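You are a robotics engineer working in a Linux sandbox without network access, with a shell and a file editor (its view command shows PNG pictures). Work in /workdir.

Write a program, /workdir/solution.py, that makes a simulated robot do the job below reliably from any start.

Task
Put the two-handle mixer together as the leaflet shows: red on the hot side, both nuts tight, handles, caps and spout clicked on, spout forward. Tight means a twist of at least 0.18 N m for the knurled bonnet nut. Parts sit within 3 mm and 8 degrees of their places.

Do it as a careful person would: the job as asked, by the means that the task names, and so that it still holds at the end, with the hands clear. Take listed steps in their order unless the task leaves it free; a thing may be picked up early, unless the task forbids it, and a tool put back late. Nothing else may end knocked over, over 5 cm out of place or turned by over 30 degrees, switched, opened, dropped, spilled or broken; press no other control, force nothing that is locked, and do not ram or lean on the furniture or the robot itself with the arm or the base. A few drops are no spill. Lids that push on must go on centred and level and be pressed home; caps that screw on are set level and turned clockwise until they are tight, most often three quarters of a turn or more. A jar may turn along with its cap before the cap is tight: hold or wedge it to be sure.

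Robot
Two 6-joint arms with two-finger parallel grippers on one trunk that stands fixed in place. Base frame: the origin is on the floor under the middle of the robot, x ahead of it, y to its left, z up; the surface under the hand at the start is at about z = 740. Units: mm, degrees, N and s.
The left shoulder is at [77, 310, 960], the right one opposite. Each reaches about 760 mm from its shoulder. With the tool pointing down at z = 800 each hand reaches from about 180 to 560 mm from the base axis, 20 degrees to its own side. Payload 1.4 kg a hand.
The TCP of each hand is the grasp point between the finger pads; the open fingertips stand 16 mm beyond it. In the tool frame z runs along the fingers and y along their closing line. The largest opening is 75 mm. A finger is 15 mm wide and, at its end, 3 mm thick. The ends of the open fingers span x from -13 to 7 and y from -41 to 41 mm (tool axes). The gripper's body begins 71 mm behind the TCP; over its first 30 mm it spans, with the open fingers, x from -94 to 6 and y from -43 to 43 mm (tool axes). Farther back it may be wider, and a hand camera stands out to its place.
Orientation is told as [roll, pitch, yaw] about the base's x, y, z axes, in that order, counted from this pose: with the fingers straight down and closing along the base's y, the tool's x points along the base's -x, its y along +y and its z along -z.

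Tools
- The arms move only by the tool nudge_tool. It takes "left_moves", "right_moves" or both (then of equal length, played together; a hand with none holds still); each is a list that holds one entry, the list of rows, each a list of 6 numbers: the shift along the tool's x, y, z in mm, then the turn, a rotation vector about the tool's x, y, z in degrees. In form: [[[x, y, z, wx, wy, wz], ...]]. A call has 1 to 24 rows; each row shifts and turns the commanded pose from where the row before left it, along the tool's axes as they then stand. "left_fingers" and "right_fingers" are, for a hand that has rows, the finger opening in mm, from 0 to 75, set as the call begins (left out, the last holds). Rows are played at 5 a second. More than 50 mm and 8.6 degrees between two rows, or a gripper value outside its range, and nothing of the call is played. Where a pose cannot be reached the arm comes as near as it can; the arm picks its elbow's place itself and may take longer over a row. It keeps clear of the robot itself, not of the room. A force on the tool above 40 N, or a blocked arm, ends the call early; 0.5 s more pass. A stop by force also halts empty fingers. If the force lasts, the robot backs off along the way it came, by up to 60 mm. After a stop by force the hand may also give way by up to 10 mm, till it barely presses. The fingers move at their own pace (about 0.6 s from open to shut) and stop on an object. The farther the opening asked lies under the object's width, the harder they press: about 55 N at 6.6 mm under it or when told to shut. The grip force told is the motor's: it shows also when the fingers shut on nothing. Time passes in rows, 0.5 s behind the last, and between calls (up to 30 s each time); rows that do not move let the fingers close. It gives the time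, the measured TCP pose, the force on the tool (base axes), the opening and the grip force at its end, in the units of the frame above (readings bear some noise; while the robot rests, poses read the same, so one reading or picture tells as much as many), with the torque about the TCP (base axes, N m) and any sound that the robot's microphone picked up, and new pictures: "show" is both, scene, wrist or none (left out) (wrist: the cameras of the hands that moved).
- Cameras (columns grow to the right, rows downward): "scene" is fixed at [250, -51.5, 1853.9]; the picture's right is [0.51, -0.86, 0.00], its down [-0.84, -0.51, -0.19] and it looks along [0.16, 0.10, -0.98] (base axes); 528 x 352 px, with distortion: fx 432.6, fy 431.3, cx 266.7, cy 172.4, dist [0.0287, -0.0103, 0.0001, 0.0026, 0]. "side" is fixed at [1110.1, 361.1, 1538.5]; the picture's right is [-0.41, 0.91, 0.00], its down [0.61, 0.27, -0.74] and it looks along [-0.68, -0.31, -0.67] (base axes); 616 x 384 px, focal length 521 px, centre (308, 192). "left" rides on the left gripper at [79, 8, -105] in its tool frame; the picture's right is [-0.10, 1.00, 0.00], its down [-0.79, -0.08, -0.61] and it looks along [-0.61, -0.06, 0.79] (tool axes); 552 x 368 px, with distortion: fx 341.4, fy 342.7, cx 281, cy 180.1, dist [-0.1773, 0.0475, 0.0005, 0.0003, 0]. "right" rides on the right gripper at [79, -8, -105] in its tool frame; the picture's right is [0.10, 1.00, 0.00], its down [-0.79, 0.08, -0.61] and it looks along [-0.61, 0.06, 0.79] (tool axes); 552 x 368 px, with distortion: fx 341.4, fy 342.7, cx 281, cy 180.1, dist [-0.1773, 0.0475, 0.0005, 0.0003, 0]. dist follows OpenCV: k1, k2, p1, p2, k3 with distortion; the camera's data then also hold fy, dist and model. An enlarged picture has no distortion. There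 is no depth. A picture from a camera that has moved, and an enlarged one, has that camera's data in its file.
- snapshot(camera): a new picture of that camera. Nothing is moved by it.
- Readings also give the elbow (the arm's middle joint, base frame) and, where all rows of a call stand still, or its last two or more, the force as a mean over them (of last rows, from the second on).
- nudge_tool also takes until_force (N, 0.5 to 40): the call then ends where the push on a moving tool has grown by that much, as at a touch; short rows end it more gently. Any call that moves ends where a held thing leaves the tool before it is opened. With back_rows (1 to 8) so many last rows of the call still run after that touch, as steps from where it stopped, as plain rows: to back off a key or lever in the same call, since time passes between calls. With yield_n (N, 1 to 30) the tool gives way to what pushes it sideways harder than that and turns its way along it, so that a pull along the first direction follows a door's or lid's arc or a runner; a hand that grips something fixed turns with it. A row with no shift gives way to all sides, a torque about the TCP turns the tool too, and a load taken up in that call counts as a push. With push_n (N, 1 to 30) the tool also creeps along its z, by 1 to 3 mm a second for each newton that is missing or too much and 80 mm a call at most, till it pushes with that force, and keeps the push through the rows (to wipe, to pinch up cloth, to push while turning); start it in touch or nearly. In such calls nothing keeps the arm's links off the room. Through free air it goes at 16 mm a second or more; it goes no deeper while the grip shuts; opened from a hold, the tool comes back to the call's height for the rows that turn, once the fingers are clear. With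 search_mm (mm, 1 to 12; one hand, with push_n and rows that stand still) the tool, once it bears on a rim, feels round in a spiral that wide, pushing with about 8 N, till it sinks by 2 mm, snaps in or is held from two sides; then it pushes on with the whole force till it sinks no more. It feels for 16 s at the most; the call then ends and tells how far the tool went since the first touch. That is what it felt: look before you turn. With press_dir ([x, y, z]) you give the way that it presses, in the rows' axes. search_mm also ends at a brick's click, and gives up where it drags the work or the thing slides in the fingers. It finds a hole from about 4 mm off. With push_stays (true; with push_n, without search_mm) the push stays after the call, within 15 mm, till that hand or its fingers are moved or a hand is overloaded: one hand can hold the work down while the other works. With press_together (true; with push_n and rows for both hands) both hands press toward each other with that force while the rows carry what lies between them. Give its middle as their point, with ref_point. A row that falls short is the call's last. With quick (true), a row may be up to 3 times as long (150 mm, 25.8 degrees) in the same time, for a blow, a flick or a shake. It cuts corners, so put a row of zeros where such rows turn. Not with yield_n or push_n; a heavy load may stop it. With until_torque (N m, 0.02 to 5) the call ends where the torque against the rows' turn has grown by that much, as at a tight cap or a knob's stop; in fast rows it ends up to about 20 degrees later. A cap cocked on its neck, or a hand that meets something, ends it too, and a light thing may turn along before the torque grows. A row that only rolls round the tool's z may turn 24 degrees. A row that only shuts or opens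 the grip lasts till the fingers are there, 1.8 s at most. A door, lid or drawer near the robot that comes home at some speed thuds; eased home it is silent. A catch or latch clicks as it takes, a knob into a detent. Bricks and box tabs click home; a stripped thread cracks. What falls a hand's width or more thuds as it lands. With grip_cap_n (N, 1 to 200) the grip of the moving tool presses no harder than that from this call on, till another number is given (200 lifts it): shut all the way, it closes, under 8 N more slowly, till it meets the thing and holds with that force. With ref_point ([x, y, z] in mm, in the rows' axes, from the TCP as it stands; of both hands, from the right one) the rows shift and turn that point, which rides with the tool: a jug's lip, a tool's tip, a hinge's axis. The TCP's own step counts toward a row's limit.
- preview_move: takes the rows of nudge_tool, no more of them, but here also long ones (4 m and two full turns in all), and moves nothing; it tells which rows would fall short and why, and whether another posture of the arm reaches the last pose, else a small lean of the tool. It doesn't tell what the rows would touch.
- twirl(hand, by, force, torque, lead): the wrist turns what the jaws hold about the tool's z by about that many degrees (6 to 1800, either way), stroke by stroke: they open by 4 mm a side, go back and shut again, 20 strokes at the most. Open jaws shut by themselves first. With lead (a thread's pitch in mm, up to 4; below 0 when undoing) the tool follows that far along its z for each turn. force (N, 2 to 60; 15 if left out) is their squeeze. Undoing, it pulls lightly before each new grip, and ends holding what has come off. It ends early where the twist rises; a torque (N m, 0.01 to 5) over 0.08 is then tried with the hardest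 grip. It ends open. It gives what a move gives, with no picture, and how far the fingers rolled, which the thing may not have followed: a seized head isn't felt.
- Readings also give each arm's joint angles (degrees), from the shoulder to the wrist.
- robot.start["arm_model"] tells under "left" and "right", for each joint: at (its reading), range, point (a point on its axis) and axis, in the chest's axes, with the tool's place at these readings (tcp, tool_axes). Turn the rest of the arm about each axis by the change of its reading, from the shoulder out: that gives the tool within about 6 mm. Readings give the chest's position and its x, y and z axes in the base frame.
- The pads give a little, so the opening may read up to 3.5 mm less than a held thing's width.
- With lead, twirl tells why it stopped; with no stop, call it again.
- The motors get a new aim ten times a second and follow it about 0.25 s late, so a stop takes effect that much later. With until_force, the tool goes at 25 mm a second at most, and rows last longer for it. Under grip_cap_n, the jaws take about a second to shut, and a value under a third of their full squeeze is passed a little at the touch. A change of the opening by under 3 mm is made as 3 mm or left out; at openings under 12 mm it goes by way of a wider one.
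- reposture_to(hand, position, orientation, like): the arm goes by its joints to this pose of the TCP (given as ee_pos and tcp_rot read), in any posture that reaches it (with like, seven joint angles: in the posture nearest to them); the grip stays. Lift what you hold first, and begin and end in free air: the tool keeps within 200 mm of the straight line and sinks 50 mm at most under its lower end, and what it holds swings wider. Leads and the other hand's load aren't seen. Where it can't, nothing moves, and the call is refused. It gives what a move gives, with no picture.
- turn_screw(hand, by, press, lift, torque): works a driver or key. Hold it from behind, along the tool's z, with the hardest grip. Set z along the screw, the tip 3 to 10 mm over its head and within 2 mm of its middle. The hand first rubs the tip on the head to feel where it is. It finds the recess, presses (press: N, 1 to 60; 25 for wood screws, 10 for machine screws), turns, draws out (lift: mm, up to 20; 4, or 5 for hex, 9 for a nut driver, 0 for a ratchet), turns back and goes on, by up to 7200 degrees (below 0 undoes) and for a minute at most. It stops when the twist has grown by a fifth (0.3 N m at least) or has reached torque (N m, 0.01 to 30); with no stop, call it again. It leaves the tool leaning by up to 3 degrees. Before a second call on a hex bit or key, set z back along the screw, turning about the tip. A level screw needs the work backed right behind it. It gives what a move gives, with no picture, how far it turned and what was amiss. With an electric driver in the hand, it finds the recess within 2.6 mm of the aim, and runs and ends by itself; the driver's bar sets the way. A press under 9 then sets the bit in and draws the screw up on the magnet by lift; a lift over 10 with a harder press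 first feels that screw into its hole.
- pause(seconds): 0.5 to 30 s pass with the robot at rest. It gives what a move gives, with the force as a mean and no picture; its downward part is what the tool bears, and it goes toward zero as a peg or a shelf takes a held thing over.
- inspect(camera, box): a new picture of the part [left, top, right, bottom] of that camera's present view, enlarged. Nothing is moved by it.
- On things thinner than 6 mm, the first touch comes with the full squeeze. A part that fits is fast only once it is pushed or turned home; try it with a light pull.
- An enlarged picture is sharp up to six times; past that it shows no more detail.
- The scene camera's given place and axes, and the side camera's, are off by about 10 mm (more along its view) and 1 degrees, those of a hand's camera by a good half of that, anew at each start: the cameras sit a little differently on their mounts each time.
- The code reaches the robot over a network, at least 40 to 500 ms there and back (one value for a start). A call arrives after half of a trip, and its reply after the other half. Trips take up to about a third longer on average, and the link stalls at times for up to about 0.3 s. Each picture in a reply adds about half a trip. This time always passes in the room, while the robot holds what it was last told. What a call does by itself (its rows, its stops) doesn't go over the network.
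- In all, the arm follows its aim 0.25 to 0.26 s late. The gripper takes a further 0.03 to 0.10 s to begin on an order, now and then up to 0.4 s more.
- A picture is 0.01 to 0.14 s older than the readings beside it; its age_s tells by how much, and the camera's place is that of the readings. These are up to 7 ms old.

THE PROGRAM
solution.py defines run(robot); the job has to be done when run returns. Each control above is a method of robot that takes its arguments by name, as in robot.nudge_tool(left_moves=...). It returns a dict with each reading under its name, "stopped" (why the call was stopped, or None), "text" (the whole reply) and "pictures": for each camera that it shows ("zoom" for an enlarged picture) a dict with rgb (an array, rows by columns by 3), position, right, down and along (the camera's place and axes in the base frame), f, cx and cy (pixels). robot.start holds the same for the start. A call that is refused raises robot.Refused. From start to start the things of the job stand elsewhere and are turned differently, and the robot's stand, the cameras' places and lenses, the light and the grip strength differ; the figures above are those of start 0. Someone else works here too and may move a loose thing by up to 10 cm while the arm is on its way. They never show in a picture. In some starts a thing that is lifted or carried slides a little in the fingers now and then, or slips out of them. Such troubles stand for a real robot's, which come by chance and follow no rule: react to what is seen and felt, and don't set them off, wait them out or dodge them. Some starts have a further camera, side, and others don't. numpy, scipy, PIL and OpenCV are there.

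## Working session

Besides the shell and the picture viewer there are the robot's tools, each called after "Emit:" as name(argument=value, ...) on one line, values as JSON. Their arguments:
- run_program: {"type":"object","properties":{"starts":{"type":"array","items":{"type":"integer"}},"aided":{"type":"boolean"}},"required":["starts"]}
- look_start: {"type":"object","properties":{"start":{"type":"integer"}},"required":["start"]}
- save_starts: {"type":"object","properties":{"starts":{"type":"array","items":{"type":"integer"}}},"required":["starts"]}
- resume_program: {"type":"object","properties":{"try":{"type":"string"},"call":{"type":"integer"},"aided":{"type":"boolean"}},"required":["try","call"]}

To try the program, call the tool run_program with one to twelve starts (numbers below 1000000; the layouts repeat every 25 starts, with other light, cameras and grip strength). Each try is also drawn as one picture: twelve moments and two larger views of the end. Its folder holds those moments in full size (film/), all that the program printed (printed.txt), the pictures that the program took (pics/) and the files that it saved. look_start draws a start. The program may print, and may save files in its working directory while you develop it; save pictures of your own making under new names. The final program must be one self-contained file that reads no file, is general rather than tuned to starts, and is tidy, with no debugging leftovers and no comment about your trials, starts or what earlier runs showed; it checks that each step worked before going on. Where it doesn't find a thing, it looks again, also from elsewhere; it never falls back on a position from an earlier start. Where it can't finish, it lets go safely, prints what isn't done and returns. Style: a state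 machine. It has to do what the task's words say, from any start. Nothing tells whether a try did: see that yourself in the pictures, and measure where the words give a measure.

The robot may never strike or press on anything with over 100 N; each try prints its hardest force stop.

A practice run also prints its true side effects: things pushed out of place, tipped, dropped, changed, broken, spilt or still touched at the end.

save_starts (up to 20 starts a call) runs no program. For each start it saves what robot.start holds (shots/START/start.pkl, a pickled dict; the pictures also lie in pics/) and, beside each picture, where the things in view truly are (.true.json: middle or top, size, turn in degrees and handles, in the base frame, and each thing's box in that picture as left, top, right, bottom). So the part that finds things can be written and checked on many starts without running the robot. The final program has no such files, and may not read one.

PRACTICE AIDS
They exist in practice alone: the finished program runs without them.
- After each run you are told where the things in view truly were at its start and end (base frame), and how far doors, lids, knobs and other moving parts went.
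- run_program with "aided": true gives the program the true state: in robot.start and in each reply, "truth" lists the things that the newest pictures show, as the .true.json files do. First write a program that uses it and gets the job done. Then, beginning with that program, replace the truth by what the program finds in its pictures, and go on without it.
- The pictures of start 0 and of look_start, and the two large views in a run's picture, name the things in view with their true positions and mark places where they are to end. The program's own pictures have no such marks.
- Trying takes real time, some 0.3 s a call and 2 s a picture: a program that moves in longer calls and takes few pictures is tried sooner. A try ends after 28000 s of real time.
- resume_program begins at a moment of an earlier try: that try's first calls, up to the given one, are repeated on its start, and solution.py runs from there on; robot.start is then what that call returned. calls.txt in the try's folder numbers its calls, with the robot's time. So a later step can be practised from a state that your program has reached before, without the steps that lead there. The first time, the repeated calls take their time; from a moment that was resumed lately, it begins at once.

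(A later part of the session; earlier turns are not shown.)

```bash
cd /workdir; cat src/e_arm.py src/f_bench.py
```

```text
# ---------------------------------------------------------------- the robot


class Link:
    """Calls the robot and keeps its latest readings."""

    def __init__(self, robot):
        self.robot, self.readings, self.arms, self.heard = robot, dict(robot.start), [], ""

    def __call__(self, tool, **arguments):
        reply = getattr(self.robot, tool)(**arguments)
        self.readings.update(reply)
        self.heard += f" {reply['heard']}" if reply.get("heard") else ""
        for arm in self.arms:
            arm.read()
        return reply

    def wait(self):
        """Waits till both arms have come to rest."""
        for _ in range(4):
            before = [arm.reading[:3, 3] for arm in self.arms]
            self("pause", seconds=0.5)
            if all(length(arm.reading[:3, 3] - place) < 0.35 for arm, place in zip(self.arms, before)):
                return


class Camera(Frame):
    def __init__(self, link, belief, name, arm, sigmas):
        data = link.readings["pictures"][name]
        U, _, V = np.linalg.svd(np.c_[data["right"], data["down"], data["along"]])
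        T = pose(U @ V, data["position"])
        super().__init__(belief, arm, T if arm is None else inverse(arm.reading) @ T, sigmas)
        self.link, self.name, self.first = link, name, Picture(data, self)

    def picture(self, reply=None):
        """The picture that came with a reply, or else a new one."""
        if not reply or self.name not in reply.get("pictures", {}):
            reply = self.link("snapshot", camera=self.name)
        return Picture(reply["pictures"][self.name], self)

    def enlarged(self, corner, size):
        corner = np.clip(corner, 0, self.first.size - size)
        reply = self.link("inspect", camera=self.name, box=[int(v) for v in (*corner, *(corner + size))])
        return Picture(reply["pictures"]["zoom"], self)

    def close_up(self, points, margin=12):
        """An enlarged picture of what lies round some points of the room."""
        pixels, whole = self.first.project(apply(inverse(self.T), points)), self.first.size
        size = whole * np.clip(((np.ptp(pixels, axis=0) + 2 * margin) / whole).max(), 0.17, 0.9)
        return self.enlarged((pixels.min(0) + pixels.max(0) - size) / 2, size)


class Arm:
    """An arm that is told true poses; the belief turns them into what its motors must read."""

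    SAG = np.array([0, 0.05, 0.18, 0.45, 1.1, 0])         # degrees for each N m
    PLAY = np.array([0.04, 0.06, 0.08, 0.2, 0.2, 0.3])

    def __init__(self, link, belief, name):
        self.link, self.belief, self.name, self.side = link, belief, name, SIDES[name]
        self.linkage = Linkage(self.side, link.readings["chest position"][2])
        self.offsets = belief.add([1, 1, 1, 2, 2, 3])
        self.sag = belief.add([0, 0.04, 0.1, 0.25, 0.4, 0])
        self.stand = belief.add([8, 8, 6])
        self.play = belief.add(self.PLAY)
        self.joints, self.lag = None, np.zeros(6)
        self.read()
        self.command = self.reading
        self.camera = Camera(link, belief, name, self, [5.5, 5.5, 5.5, 0.4, 0.4, 0.4])
        link.arms.append(self)

    def value(self, key):
        return np.array(self.link.readings[f"{self.name}_{key}"], float)

    def read(self):
        self.reading = pose(Rotation.from_euler("xyz", self.value("tcp_rot"), degrees=True).as_matrix() @ DOWN, self.value("ee_pos"))
        joints = self.linkage.solve(self.reading)[0]
        if self.joints is not None:
            self.belief.fade(self.play, np.exp(-np.abs(joints - self.joints).max() / 25) * np.ones(6), self.PLAY)
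        self.joints, self.load = joints, self.linkage.weight(joints)
        self.gap = float(self.value("finger_gap"))

    def bend(self, state, load):
        return state[self.offsets] + state[self.play] + (self.SAG + state[self.sag]) * load

    def at(self, state):
        return shift(*state[self.stand]) @ self.linkage.forward(self.joints + self.bend(state, self.load))[0]

    def depends(self):
        return {*self.offsets, *self.sag[1:5], *self.stand, *self.play}

    @property
    def T(self):
        return self.at(self.belief.mean)

    def joints_for(self, T):
        joints = self.linkage.solve(shift(*-self.belief.mean[self.stand]) @ T)[0]
        return joints - self.bend(self.belief.mean, self.linkage.weight(joints))

    def room(self, T):
        """By how much a true pose stays within reach."""
        joints, room = self.linkage.solve(shift(*-self.belief.mean[self.stand]) @ T)
        joints = joints - self.belief.mean[self.offsets]
        return min(room, (joints - Linkage.LOW).min(), (Linkage.HIGH - joints).min())

    def facing(self, place):
        return bearing(np.asarray(place)[:2] - self.linkage.foot[:2])

    def command_for(self, T, push=None, point=None):
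        """The command under which the hand stays at T while it exerts push (force, torque) at point."""
        joints = self.joints_for(T) + self.lag
        if push is not None:
            torques = self.linkage.jacobian(joints, T[:3, 3] if point is None else point) @ push
            joints = joints + torques * (1 / Linkage.STIFFNESS + self.SAG)
        return self.linkage.forward(joints)[0]

    def drive(self, commands, fingers=None, show=None, **options):
        """Plays commands, one a row. Gives the last reply; its "stopped" tells of any early end."""
        for first in range(0, len(commands), 24):
            chunk = commands[first:first + 24]
            rows = [untwist(inverse(a) @ b).round(4).tolist() for a, b in zip([self.command] + chunk, chunk)]
            arguments = {f"{self.name}_moves": [rows], **options}
            if fingers is not None:
                arguments[f"{self.name}_fingers"] = float(np.clip(fingers, 0, 75))
            if show and first + 24 >= len(commands):
                arguments["show"] = show
            reply = self.link("nudge_tool", **arguments)
            self.command = chunk[-1]
            if not reply["stopped"] and "out of reach" in reply["text"]:
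                reply["stopped"] = "out of reach"
            if reply["stopped"]:
                self.command, self.lag = self.reading, np.zeros(6)
                break
        return reply

    def move(self, *targets, step=25, turn=8, rest=0, push=None, point=None, **options):
        """Goes straight from pose to pose."""
        commands = [self.command]
        for T in targets:
            commands += between(commands[-1], self.command_for(T, push, point), step, turn)
            commands.append(commands[-1])
        return self.drive(commands[1:-1] + [commands[-1]] * rest, **options)

    def stay(self, rows=3, **options):
        return self.drive([self.command] * rows, **options)

    def miss(self, T, point=(0, 0, 0)):
        """How far a point of the hand lies from where the pose T would put it."""
        return apply(self.T, point) - apply(T, point)

    def trim(self, T, point, gain):
        """Works off a small sideways miss with the wrist, which sticks less than the big joints."""
        levers = 1000 * self.linkage.jacobian(self.joints, apply(self.reading, point))[3:5, :2]
        self.lag[3:5] -= gain * np.degrees(np.linalg.solve(levers.T, self.miss(T, point)[:2])).clip(-0.8, 0.8)

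    def settle(self, T, point, across=0.5, upright=1.5, tries=8):
        """Works against the joints' friction till a point of the hand is where the pose T puts it."""
        for count in range(tries + 1):
            miss = self.miss(T, point)
            if length(miss[:2]) < across and abs(miss[2]) < upright or count == tries:
                dbg('settle', count, miss.round(1), self.lag.round(1))
                return miss
            if length(miss[:2]) < 3 and abs(miss[2]) < upright:
                self.trim(T, point, 0.9)
            else:
                self.lag = np.clip(self.lag + 0.7 * (self.joints_for(T) - self.joints), -2.5, 2.5)
            self.move(T, step=3, rest=1)

# ---------------------------------------------------------------- the bench: looking and finding ways


class Trouble(Exception):
    """A step that did not work."""


STANDING = np.array([1, 1, 0, 0, 0, 0.0])
TIP = np.array([0, 0, 16.0])
FIXTURES = (Shape().hull(box((700, -450, TABLE), (900, 450, TABLE + 260)))     # the leaflet,
            .hull(box((-100, -430, TABLE), (145, 430, 835)))                   # the robot's beam
            .hull(box((-100, -350, TABLE), (100, 350, 1000))))                 # and what stands on it


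class Bench:
    """The arms, the things on the table, and how to look at them and move between them."""

    def __init__(self, robot):
        self.link, self.belief = Link(robot), Belief()
        self.arms = {name: Arm(self.link, self.belief, name) for name in SIDES}
        self.scene = Camera(self.link, self.belief, "scene", None, [10, 10, 15, 1, 1, 1])
        self.things = {}

    # looking

    def note(self, name, shape, T, sigmas, camera):
        """Enters a thing where a camera shows it: as sure as sigmas against that camera, and no surer in the room."""
        if name not in self.things:
            self.things[name] = Thing(self.belief, name, shape, T, np.zeros(6))
        thing, seen = self.things[name], inverse(camera.T) @ T
        thing.put(None, T, [100, 100, *sigmas[2:]])
        sight, weight = unit(inverse(seen)[:3, 3]), np.zeros((6, 6))
        weight[:3, :3] = (np.eye(3) - np.outer(sight, sight)) / sigmas[0] ** 2
        self.belief.update(camera, thing, Fit(seen, weight, np.zeros(6), 1.0), np.zeros((6, 6)))
        return thing

    def blockers(self, picture, thing, T):
        """The things that may stand between a picture's camera and a thing."""
        back, found = inverse(picture.camera.T), []
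        middle, radius = thing.shape.ball
        middle = apply(T, middle)
        for other in self.things.values():
            place = back @ other.T
            centre, size = other.shape.ball
            centre = apply(place, centre)
            along = np.clip(centre @ middle / (middle @ middle), 0, 1)
            if other is not thing and length(centre - along * middle) < size + radius:
                found.append((other.shape, place))
        return found + [(finger_shape(round(arm.gap, 1)), back @ arm.T) for arm in self.arms.values()]

    def fit(self, picture, thing, least):
        """Fits a thing to a picture and learns from it. Gives the fit's score, or 0 if it is poor or far-fetched."""
        T, spread = self.belief.spread(picture.camera, thing)
        fit = locate(picture, thing.shape, T, 1.5 * spread + 0.09 * np.eye(6), self.blockers(picture, thing, T))
        doubt = fit.doubt(thing.shape, picture)
        if fit.score < least or self.belief.surprise(picture.camera, thing, fit, doubt) > 22:
            return 0.0
        self.belief.update(picture.camera, thing, fit, doubt)
        return fit.score

    def see(self, pictures, thing, loose=None, least=0.3):
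        """Learns a thing's pose from pictures, and gives their mean score. With loose, it may have moved by so much."""
        before = self.belief.save()
        best = np.mean([self.fit(picture, thing, least) for picture in pictures]), self.belief.save()
        wanted = best[0] + 0.07 / len(pictures)
        for first in range(len(pictures) if loose is not None and wanted < 0.62 else 0):
            self.belief.restore(before)
            thing.loosen(loose)
            score = np.mean([self.fit(picture, thing, least) for picture in pictures[first:] + pictures[:first]])
            if score > wanted:
                best, wanted = (score, self.belief.save()), score
        self.belief.restore(best[1])
        return best[0]

    def see_fingers(self, arm, picture):
        T, spread = self.belief.spread(arm.camera, arm)
        fit = locate(picture, finger_shape(arm.gap), T, spread + np.eye(6) * 0.05)
        if fit.score > 0.45:
            self.belief.update(arm.camera, arm, fit, np.eye(6) * 0.08**2)
        return fit.score > 0.45

    # finding ways

    def clearance(self, arm, poses, gap=None, ignore=(), floor=True, load=None):
        """For each pose, how near the hand, and what it carries, would come to anything (30 at most)."""
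        hand = hand_shape(round(arm.gap if gap is None else gap), arm.side)
        corners = np.concatenate(hand.faces)
        if load is not None:
            corners = np.r_[corners, apply(load.local, load.shape.skin[::3])]
        low, high = corners.min(0) - 30, corners.max(0) + 30
        points = [thing.skin for thing in self.things.values() if thing not in ignore and thing.parent is not arm]
        if self.other(arm) not in ignore:
            points.append(apply(self.other(arm).T, hand_shape(75, -arm.side).skin[::3]))
        points = np.concatenate(points)
        least = []
        for T in poses:
            near, placed = apply(inverse(T), points), apply(T, corners)
            near = near[((near > low) & (near < high)).all(1)]
            gaps = [hand.distance(near), FIXTURES.distance(placed), placed[:, 2] - TABLE if floor else [], [30]]
            if load is not None:
                near = apply(inverse(load.local), near)
                middle, radius = load.shape.ball
                gaps.append(load.shape.distance(near[length(near - middle) < radius + 30]))
            least.append(np.concatenate(gaps).min())
        return np.array(least)

    def carried(self, arm):
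        return next((thing for thing in self.things.values() if thing.parent is arm), None)

    def route(self, arm, goal, gap=None):
        """The corners of a clear way to the goal that stays within reach."""
        start, load, best = arm.T, self.carried(arm), (-np.inf, None)

        def raised(T, height):
            T = shift(z=max(height - T[2, 3], 0)) @ T
            for _ in range(30):
                if arm.room(T) > 8:
                    break
                T = shift(*(5 * unit(arm.linkage.foot[:2] - T[:2, 3]))) @ T
            return T

        ends = self.clearance(arm, [start, goal], gap, load=load)
        low = min(start[2, 3], goal[2, 3])
        for rise in (0, 25, 50, 80, 110, 150, 190, 230):
            corners = [raised(start, low + rise), raised(goal, low + rise), goal] if rise else [goal]
            way = [T for a, b in zip([start] + corners, corners) for T in between(a, b, 10, 6)]
            from_ends = np.array([[length(untwist(inverse(T) @ end)) for end in (start, goal)] for T in way])
            wanted = np.minimum(18, (ends - 1 + 0.25 * from_ends).min(1))
            reach = min(arm.room(T) for T in way[::2]) - min(4, arm.room(start) - 1)
            worth = min((self.clearance(arm, way, gap, load=load) - wanted).min(), reach)
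            if worth > best[0]:
                best = worth, corners
            if worth >= 0:
                break
        if best[0] < -10:
            raise Trouble(f"the {arm.name} hand finds no clear way")
        corners = best[1]
        return [T for before, T in zip([start] + corners, corners) if T is goal or length(untwist(inverse(before) @ T)) > 1]

    def travel(self, arm, goal, fingers=None, **options):
        arm.lag = np.zeros(6)
        reply = arm.move(*self.route(arm, goal, max(arm.gap, fingers or 0)), fingers=fingers, **options)
        if reply["stopped"]:
            raise Trouble(f"the {arm.name} hand was stopped on its way")
        return reply

    def park(self, arm):
        home = pose(aim(20 * arm.side, 0), (240, 450 * arm.side, TABLE + 235))
        if length(arm.T[:3, 3] - home[:3, 3]) > 45:
            self.travel(arm, home, step=40)

    def other(self, arm):
        return next(other for other in self.arms.values() if other is not arm)

    def watch(self, arm, points, ignore):
        """Sets a free hand's camera to see some points past the things round them, from its own side; gives the picture."""
        target, choices = points.mean(0), []
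        around = [(thing.shape, inverse(thing.T)) for thing in self.things.values() if thing not in ignore]
        sight = unit(self.other(arm).camera.T[:3, 3] - target)
        for yaw in np.arange(-35, -121, -5) * arm.side:
            for lean in (40, 30, 20):
                eye = apply(self.viewpoint(arm, target, yaw, lean, 400), arm.camera.local[:3, 3])
                hidden = sum(shape.hides(apply(back, points), apply(back, eye), -inset).mean() for shape, back in around for inset in (1, 6))
                cost = 30 * hidden + 10 * (unit(eye - target) @ sight) ** 2 + 0.1 * abs(abs(yaw) - 70) - 0.2 * lean
                choices.append((cost, (yaw - arm.facing(target), lean, 400)))
        return self.view(arm, target, [choice for _, choice in sorted(choices)], 75)

    def viewpoint(self, arm, target, yaw, lean, distance):
        """The hand's pose from which its camera sees a point, a little in front of the fingers."""
        R, mount = aim(yaw, lean), arm.camera.local
        return pose(R, target - R @ apply(mount, distance * unit(np.array([0, -0.17, 1]))))

    def view(self, arm, target, choices, fingers=None):
        """Goes to the first free viewpoint of the choices (yaw from the arm's own, lean, distance); gives its picture."""
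        for yaw, lean, distance in choices:
            T = self.viewpoint(arm, target, arm.facing(target) + yaw, lean, distance)
            if arm.room(T) > 12 and self.clearance(arm, [T], fingers)[0] > 25:
                return arm.camera.picture(self.travel(arm, T, fingers, step=35, rest=3, show="wrist"))
        return None

    def close_in(self, arm, thing, hold, gap):
        """Brings the open fingers round a thing; hold() gives their pose from what is known of it."""
        reply = self.travel(arm, hold() @ shift(z=-45), gap, rest=3, show="wrist")
        for back in (32, 14, 0):
            if back and not self.see([arm.camera.picture(reply)], thing, 8 * STANDING):
                raise Trouble(f"the {thing.name} is not where it was")
            T, reply = hold() @ shift(z=-back), None
            if arm.move(T, step=6, rest=1)["stopped"] or length(arm.settle(T, TIP, 1.3 + back / 20, 1.5 + back / 10, 4)) > 6:
                raise Trouble(f"the fingers do not get round the {thing.name}")

    def withdraw(self, arm):
        """Opens a hand a little and takes it straight out of whatever it is near."""
        if self.clearance(arm, [arm.T])[0] < 15:
            arm.lag = np.zeros(6)
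            arm.move(arm.T, step=6, rest=3, fingers=arm.gap + 12)
            back = arm.T @ shift(z=-15)
            arm.move(back, shift(z=30) @ back, step=8)
```

```bash
cd /workdir; cat src/g_survey.py src/h_body.py
```

```text
# ---------------------------------------------------------------- finding things on the table

CORNER, EXTENT = np.array([150, -560]), np.array([560, 1120])
HUES = {"red": (358, 18, 0.45), "blue": (219, 20, 0.25), "green": (127, 32, 0.3), "teal": (180, 20, 0.4), "brass": (48, 13, 0.3)}
PAINTS = {"hot": "red", "cold": "blue"}

# From above: the height of a part's top face, the radii of its edges, the colours between two radii, and the usual score.
LOOKS = {
    "handle": (31, [21.2], [("paint", 0, 6), ("pale", 11, 19)], 0.52),
    "bell": (49, [18.2, 6.6], [("pale", 8, 16)], 0.61),
    "nut": (17, [15.9, 6.5], [("black", 0, 5), ("bright", 8, 14)], 0.68),
    "cartridge": (28, [11.4], [("brass", 6, 11), ("paint", 0, 8)], 0.25),
    "cap": (15, [10.7], [("paint", 5, 9)], 0.55),
    "seat": (8, [8.1], [("black", 0, 7), ("bright", 11, 15)], 0.57),
}


def ramp(value, zero, one):
    return np.clip((value - zero) / (one - zero), 0, 1)


class Plan:
    """What undistorted pictures show at some height, seen from above at one pixel a millimetre."""

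    def __init__(self, pictures, height):
        image = np.full((*EXTENT, 3), 128, np.float32)
        for picture in pictures:
            T = inverse(picture.camera.T) @ shift(*CORNER, TABLE + height)
            lens = np.r_[np.c_[np.diag(picture.focal), picture.centre], [UP]]
            cv2.warpPerspective(picture.image, lens @ T[:3, [1, 0, 3]], image.shape[1::-1], image,
                                cv2.INTER_LINEAR | cv2.WARP_INVERSE_MAP, cv2.BORDER_TRANSPARENT)
        self.image, self.hsv = image, cv2.split(cv2.cvtColor(image / 255, cv2.COLOR_RGB2HSV))

    def colour(self, name):
        hue, saturation, value = self.hsv
        if name == "black":
            return ramp(value, 0.4, 0.25) * ramp(saturation * value, 0.15, 0.08)
        if name == "bright":
            return ramp(value, 0.2, 0.35)
        if name == "pale":
            return ramp(saturation, 0.3, 0.2) * ramp(value, 0.3, 0.4)
        middle, width, least = HUES[name]
        return ramp(np.abs(wrap(hue - middle)), width, 0.6 * width) * ramp(saturation, least, least + 0.1) * ramp(value, 0.1, 0.2)

    def share(self, colour, inner, outer):
        """For each pixel, how much of the band round it has the colour."""
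        radius = np.hypot(*np.mgrid[-outer:outer + 1, -outer:outer + 1])
        band = (radius >= inner) & (radius <= outer)
        return cv2.filter2D(self.colour(colour), -1, band / band.sum()).clip(0)

    def roundness(self, radius):
        """For each pixel, how well edges run round it at this radius."""
        y, x = np.mgrid[-24:25, -24:25]
        band, angle = np.exp(-((np.hypot(x, y) - radius) / 0.9) ** 2), 2 * np.arctan2(y, x)
        return sum(cv2.filter2D(self.grain[..., i], -1, wave(angle) * band / band.sum())
                   for i, wave in enumerate((np.cos, np.sin))).clip(0)

    @cached_property
    def grain(self):
        return edge_grain(self.image)

    @staticmethod
    def peaks(score, least):
        """The best places of a score, each as (score, xy)."""
        spots = np.argwhere((score == cv2.dilate(score, np.ones((15, 15)))) & (score > least))
        return sorted(((score[tuple(spot)], CORNER + spot) for spot in spots), key=lambda peak: -peak[0])[:10]

    def parts(self, kind, paint):
        _, radii, bands, usual = LOOKS[kind]
        edges = np.prod([self.roundness(radius) for radius in radii], 0) ** (1 / len(radii))
        shares = [ramp(self.share(paint if colour == "paint" else colour, *band), 0, 0.7) for colour, *band in bands]
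        return self.peaks(edges * np.sqrt(np.prod(shares, 0)) / usual, 0.5)

    def trays(self, colour):
        """Both ways that the tray of this colour may lie."""
        mask = cv2.morphologyEx((self.colour(colour) > 0.5).astype(np.uint8), cv2.MORPH_OPEN, np.ones((5, 5)))
        outlines = [each for each in cv2.findContours(mask, cv2.RETR_EXTERNAL, cv2.CHAIN_APPROX_SIMPLE)[0] if cv2.contourArea(each) > 20000]
        if not outlines:
            return []
        middle, size, angle = cv2.minAreaRect(max(outlines, key=cv2.contourArea)[..., ::-1].copy())
        return [flat(*(CORNER + middle), TABLE, angle + 90 * (size[0] > size[1]) + turn) for turn in (0, 180)]

    def bodies(self):
        """The poses of the body that a red and a blue patch, taken for its labels, would give."""
        reds, blues = (self.peaks(cv2.GaussianBlur(self.colour(colour), (0, 0), 12), 0.08) for colour in PAINTS.values())
        pairs = [(abs(length(blue - red) - 152), red, blue) for _, red in reds for _, blue in blues]
        return [flat(*(red + blue) / 2, TABLE, bearing(blue - red)) @ shift(y=42.7)
                for miss, red, blue in sorted(pairs, key=lambda pair: pair[0]) if miss < 20]


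def kind_of(name):
    return name.split()[-1]


class Surveyor:
    """Finds the body, the trays and the loose parts."""

    def __init__(self, bench):
        self.bench, self.things = bench, bench.things

    def tiles(self):
        """Enlarged pictures of the scene camera that cover the table."""
        camera = self.bench.scene
        spots = apply(inverse(camera.T), np.mgrid[170:671:20, -520:521:20, TABLE:TABLE + 101:100].reshape(3, -1).T)
        size = camera.first.size // 4
        cells = np.unique(camera.first.project(spots[camera.first.shows(spots)]) // size, axis=0)
        return [camera.enlarged(cell * size - 2, size + 4) for cell in cells]

    def find_body(self, pictures):
        bench, camera = self.bench, pictures[0].camera
        if "body" in self.things:
            body = self.things["body"]
            if bench.see([camera.close_up(body.skin, 4)], body, 8 * STANDING):
                return True
        for T in Plan(pictures, 37.6).bodies()[:3]:
            body = bench.note("body", BODY, T, [3, 3, 0, 0, 0, 3], camera)
            if bench.see([camera.close_up(body.skin, 4)], body):
                return True
        return False

    def footing(self, place, radius):
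        """How high a part stands at a place, and how far that may be off in height and tilt."""
        for colour in SOCKETS.keys() & self.things.keys():
            inside = ((108, 118) - np.abs(apply(inverse(self.things[colour].T), (*place, TABLE))[:2])).min()
            if abs(inside) < radius:
                return TABLE + TRAY_FLOOR * (inside > 0), [2.5, 9, 9]
            if inside > 0:
                return TABLE + TRAY_FLOOR, [0.3, 1, 1]
        return TABLE, [0.3, 1, 1]

    def standing_parts(self, pictures, names):
        """The places beside the body where the named parts may stand, by kind and colour, the likeliest first."""
        back, peaks, taken, found = inverse(self.things["body"].T), [], [], defaultdict(list)
        for kind in LOOKS.keys() & map(kind_of, names):
            height, radii, bands, _ = LOOKS[kind]
            plan = Plan(pictures, height + 2)
            for side in PAINTS if any(band[0] == "paint" for band in bands) else [""]:
                peaks += [(score, place, radii[0], f"{side} {kind}".strip()) for score, place in plan.parts(kind, PAINTS.get(side))]
        for _, place, radius, label in sorted(peaks, key=lambda peak: -peak[0]):
            beside = (np.abs(apply(back, (*place, TABLE))[:2]) > (125, 55)).any()
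            if beside and all(length(place - other) > size + radius - 4 for other, size in taken):
                found[label].append(place)
                taken.append((place, radius))
        return dict(found)

    def find_trays(self, pictures, found):
        plan, cartridges = Plan(pictures, 9), found.get("hot cartridge", []) + found.get("cold cartridge", [])
        for colour, sockets in SOCKETS.items():
            socket, poses = (*next(iter(sockets.values())), 0), plan.trays(colour)
            if colour in self.things:
                poses = [T for T in poses if T[:3, 0] @ self.things[colour].T[:3, 0] > 0]
            if poses:
                T = min(poses, key=lambda T: min([length(apply(T, socket)[:2] - place) for place in cartridges] + [T[0, 0] + 30]))
                self.bench.note(colour, tray_shape(colour), T, [2, 2, 0, 0, 0, 1], pictures[0].camera)

    def find_parts(self, pictures, found, names):
        """Enters the named parts that the pictures show, and gives their names."""
        camera, seen = pictures[0].camera, []
        for name in names:
            kind, side = kind_of(name), -1 if name.startswith("cold") else 1
            places = found.get(name, found.get(kind, [])[:2])
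            if kind in found and len(places) == 1 and sum(kind_of(other) == kind for other in names) > 1:
                places = [place for place in places if place[1] * side > 0]
            if places:
                place = places[0] if name in found else max(places, key=lambda place: place[1] * side)
                height, sigmas = self.footing(place, LOOKS[kind][1][0])
                self.bench.note(name, SHAPES[kind], flat(*place, height), [1.5, 1.5, *sigmas, 3], camera)
                seen.append(name)
        return seen

    def find_socketed(self, names):
        """Enters the rod and the spout where their trays hold them."""
        seen = []
        for colour in SOCKETS.keys() & self.things.keys():
            for name in SOCKETS[colour].keys() & set(names) - {"hot cartridge", "cold cartridge"}:
                T = self.things[colour].T @ shift(*SOCKETS[colour][name], TRAY_FLOOR)
                self.bench.note(name, SHAPES[name], T, [2, 2, 1, 2, 2, 4], self.bench.scene)
                seen.append(name)
        return seen

    def survey(self, names):
        """Looks over the whole table for the body and the named parts; forgets those that it does not find."""
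        for arm in self.bench.arms.values():
            self.bench.park(arm)
        pictures = self.tiles()
        if not self.find_body(pictures):
            raise Trouble("the body is not to be seen")
        found = self.standing_parts(pictures, names)
        self.find_trays(pictures, found)
        seen = self.find_parts(pictures, found, names) + self.find_socketed(names)
        for name in set(names) - set(seen):
            self.things.pop(name, None)
        return found


# ---------------------------------------------------------------- drawing the body near

WORKPLACE = np.array([300.0, 0.0])
FACING = -90.0


def grasp_pose(T, height, yaw, lean):
    """The hand's pose that puts its fingertips on a thing's axis at some height."""
    R = aim(yaw, lean)
    return pose(R, apply(T, (0, 0, height)) - 16 * R[:, 2])


class Hauler:
    """Slides the heavy body over the table, round the loose parts, and turns it to face the robot."""

    def __init__(self, bench):
        self.bench, self.body = bench, bench.things["body"]

    @property
    def place(self):
        T = self.body.T
        return np.array([T[0, 3], T[1, 3], bearing(T[:3, 0])])

    @property
    def ready(self):
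        x, y, yaw = self.place
        return 230 < x < 365 and abs(y) < 130 and abs(wrap(yaw - FACING)) < 15

    def crowding(self, places, yaw):
        """For each place, the cost of the body standing there."""
        points = np.concatenate([apply(thing.T, thing.shape.edges[::3, :3]) for thing in self.bench.things.values()
                                 if self.body not in (thing, thing.parent)])
        points = points[points[:, 2] < TABLE + 40, :2]
        local = np.abs((points - places[:, None]) @ rot((0, 0, yaw))[:2, :2]) - (125, 56)
        gap = (length(local.clip(0)) + local.max(2).clip(None, 0)).min(1)
        return (30 - gap).clip(0) ** 2 / 20

    def plan(self):
        """The way to a place near the robot where there is room to turn, and the angle to turn by."""
        x, y, yaw = self.place
        xs, ys = np.arange(max(x, 340), 244, -10), y + np.arange(-250, 251, 10)
        cost, came = np.abs(ys - y) * 5, []
        turns = [wrap(FACING - yaw)] + ([wrap(FACING - yaw) - 360 * np.sign(wrap(FACING - yaw))] if abs(wrap(FACING - yaw)) > 150 else [])
        best = (np.inf,)
        for row, at in enumerate(xs):
            places = np.c_[np.full(len(ys), at), ys]
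            steps = cost + 0.01 * (ys[:, None] - ys) ** 2 + 1e6 * (np.abs(ys[:, None] - ys) > 21)
            came.append(steps.argmin(1))
            cost = steps.min(1) + self.crowding(places, yaw)
            for turn in turns if at < 341 else []:
                sweep = np.max([self.crowding(places, yaw + u * turn) for u in np.linspace(0, 1, 10)], 0)
                total = cost + 3 * sweep + 3 * self.crowding(places, FACING) + 0.02 * length(places - WORKPLACE) ** 2
                if total.min() < best[0]:
                    best = total.min(), row, total.argmin(), turn
        _, last, column, turn = best
        way = []
        for row in range(last, -1, -1):
            way.insert(0, (xs[row], ys[column], yaw))
            column = came[row][column]
        return np.array(way), turn

    def choose_hold(self, way, holds, height, gap):
        """The best of some (yaw, lean) for either hand to take the body along a way."""
        best, T = (-np.inf, None), self.body.T
        for arm in self.bench.arms.values():
            for yaw, lean in holds:
                hold = grasp_pose(T, height, yaw, lean)
                along = [flat(x, y, TABLE, turned) @ inverse(T) @ hold for x, y, turned in (way[len(way) // 2], way[-1])]
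                room = min(arm.room(each) for each in [hold, hold @ shift(z=-40)] + along)
                if room > 8:
                    clear = self.bench.clearance(arm, [hold, hold @ shift(z=-15)], gap).min()
                    worth = 4 * min(clear, 5) + 0.3 * min(room, 30) - 0.2 * lean - 0.05 * abs(wrap(yaw - arm.facing(T[:3, 3])))
                    if worth > best[0] and clear > -4:
                        best = worth, (arm, inverse(T) @ hold)
        if best[1] is None:
            raise Trouble("the body is out of reach")
        return best[1]

    def slide(self, arm, way):
        """Takes the gripped body along a way, bearing some of its weight and pushing just as hard as its friction asks."""
        grip, push, stops = inverse(self.body.T) @ arm.T, np.array([0, 0, 5, 0, 0, 0.0]), 0
        for x, y, yaw in way:
            for _ in range(8):
                reply = arm.move(flat(x, y, TABLE, yaw) @ grip, push=push, point=self.body.T[:3, 3] + 30 * UP, step=12)
                behind = np.array([x, y, yaw]) - self.place
                behind[2] = wrap(behind[2])
                push[[0, 1, 5]] += (0.2, 0.2, 0.05) * behind
                stops += bool(reply["stopped"])
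                dbg('slide', self.place.round(1), behind.round(1), push.round(2), self.body.T[2, 3].round(1), arm.value('contact_force'), arm.gap)
                if stops > 2 or arm.gap < 20 or length(push[:2]) > 20 or abs(push[5]) > 2.2:
                    return
                if length(behind[:2]) < 7 and abs(behind[2]) < 5:
                    break

    def shove(self, way, holds, height, gap):
        bench, body = self.bench, self.body
        arm, grip = self.choose_hold(way, holds, height, gap)
        bench.park(bench.other(arm))
        bench.close_in(arm, body, lambda: body.T @ grip, gap)
        arm.stay(4, fingers=0, grip_cap_n=200)
        body.hand_over(arm, np.zeros(6))
        try:
            self.slide(arm, way)
        finally:
            x, y, yaw = self.place
            body.put(None, flat(x, y, TABLE, yaw), [4, 4, 0, 0, 0, 8])
        arm.move(arm.T, rest=2)
        arm.stay(3, fingers=gap)
        arm.move(arm.T @ shift(z=-60))

    def draw_near(self):
        way, turn = self.plan()
        self.shove(way, [(yaw, lean) for yaw in range(-120, 121, 10) for lean in range(0, 46, 8)], 58, 50)

    def square_up(self):
        way, turn = self.plan()
        turn /= math.ceil(abs(turn) / 100 + 1e-6)
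        start, end = self.place, way[-1] + (0, 0, turn)
        way = np.linspace(start, end, math.ceil(max(abs(turn) / 6, length(end[:2] - start[:2]) / 10)) + 1)
        self.shove(way, [(start[2] + 180 * k, 0) for k in range(2)], 41, 75)
```

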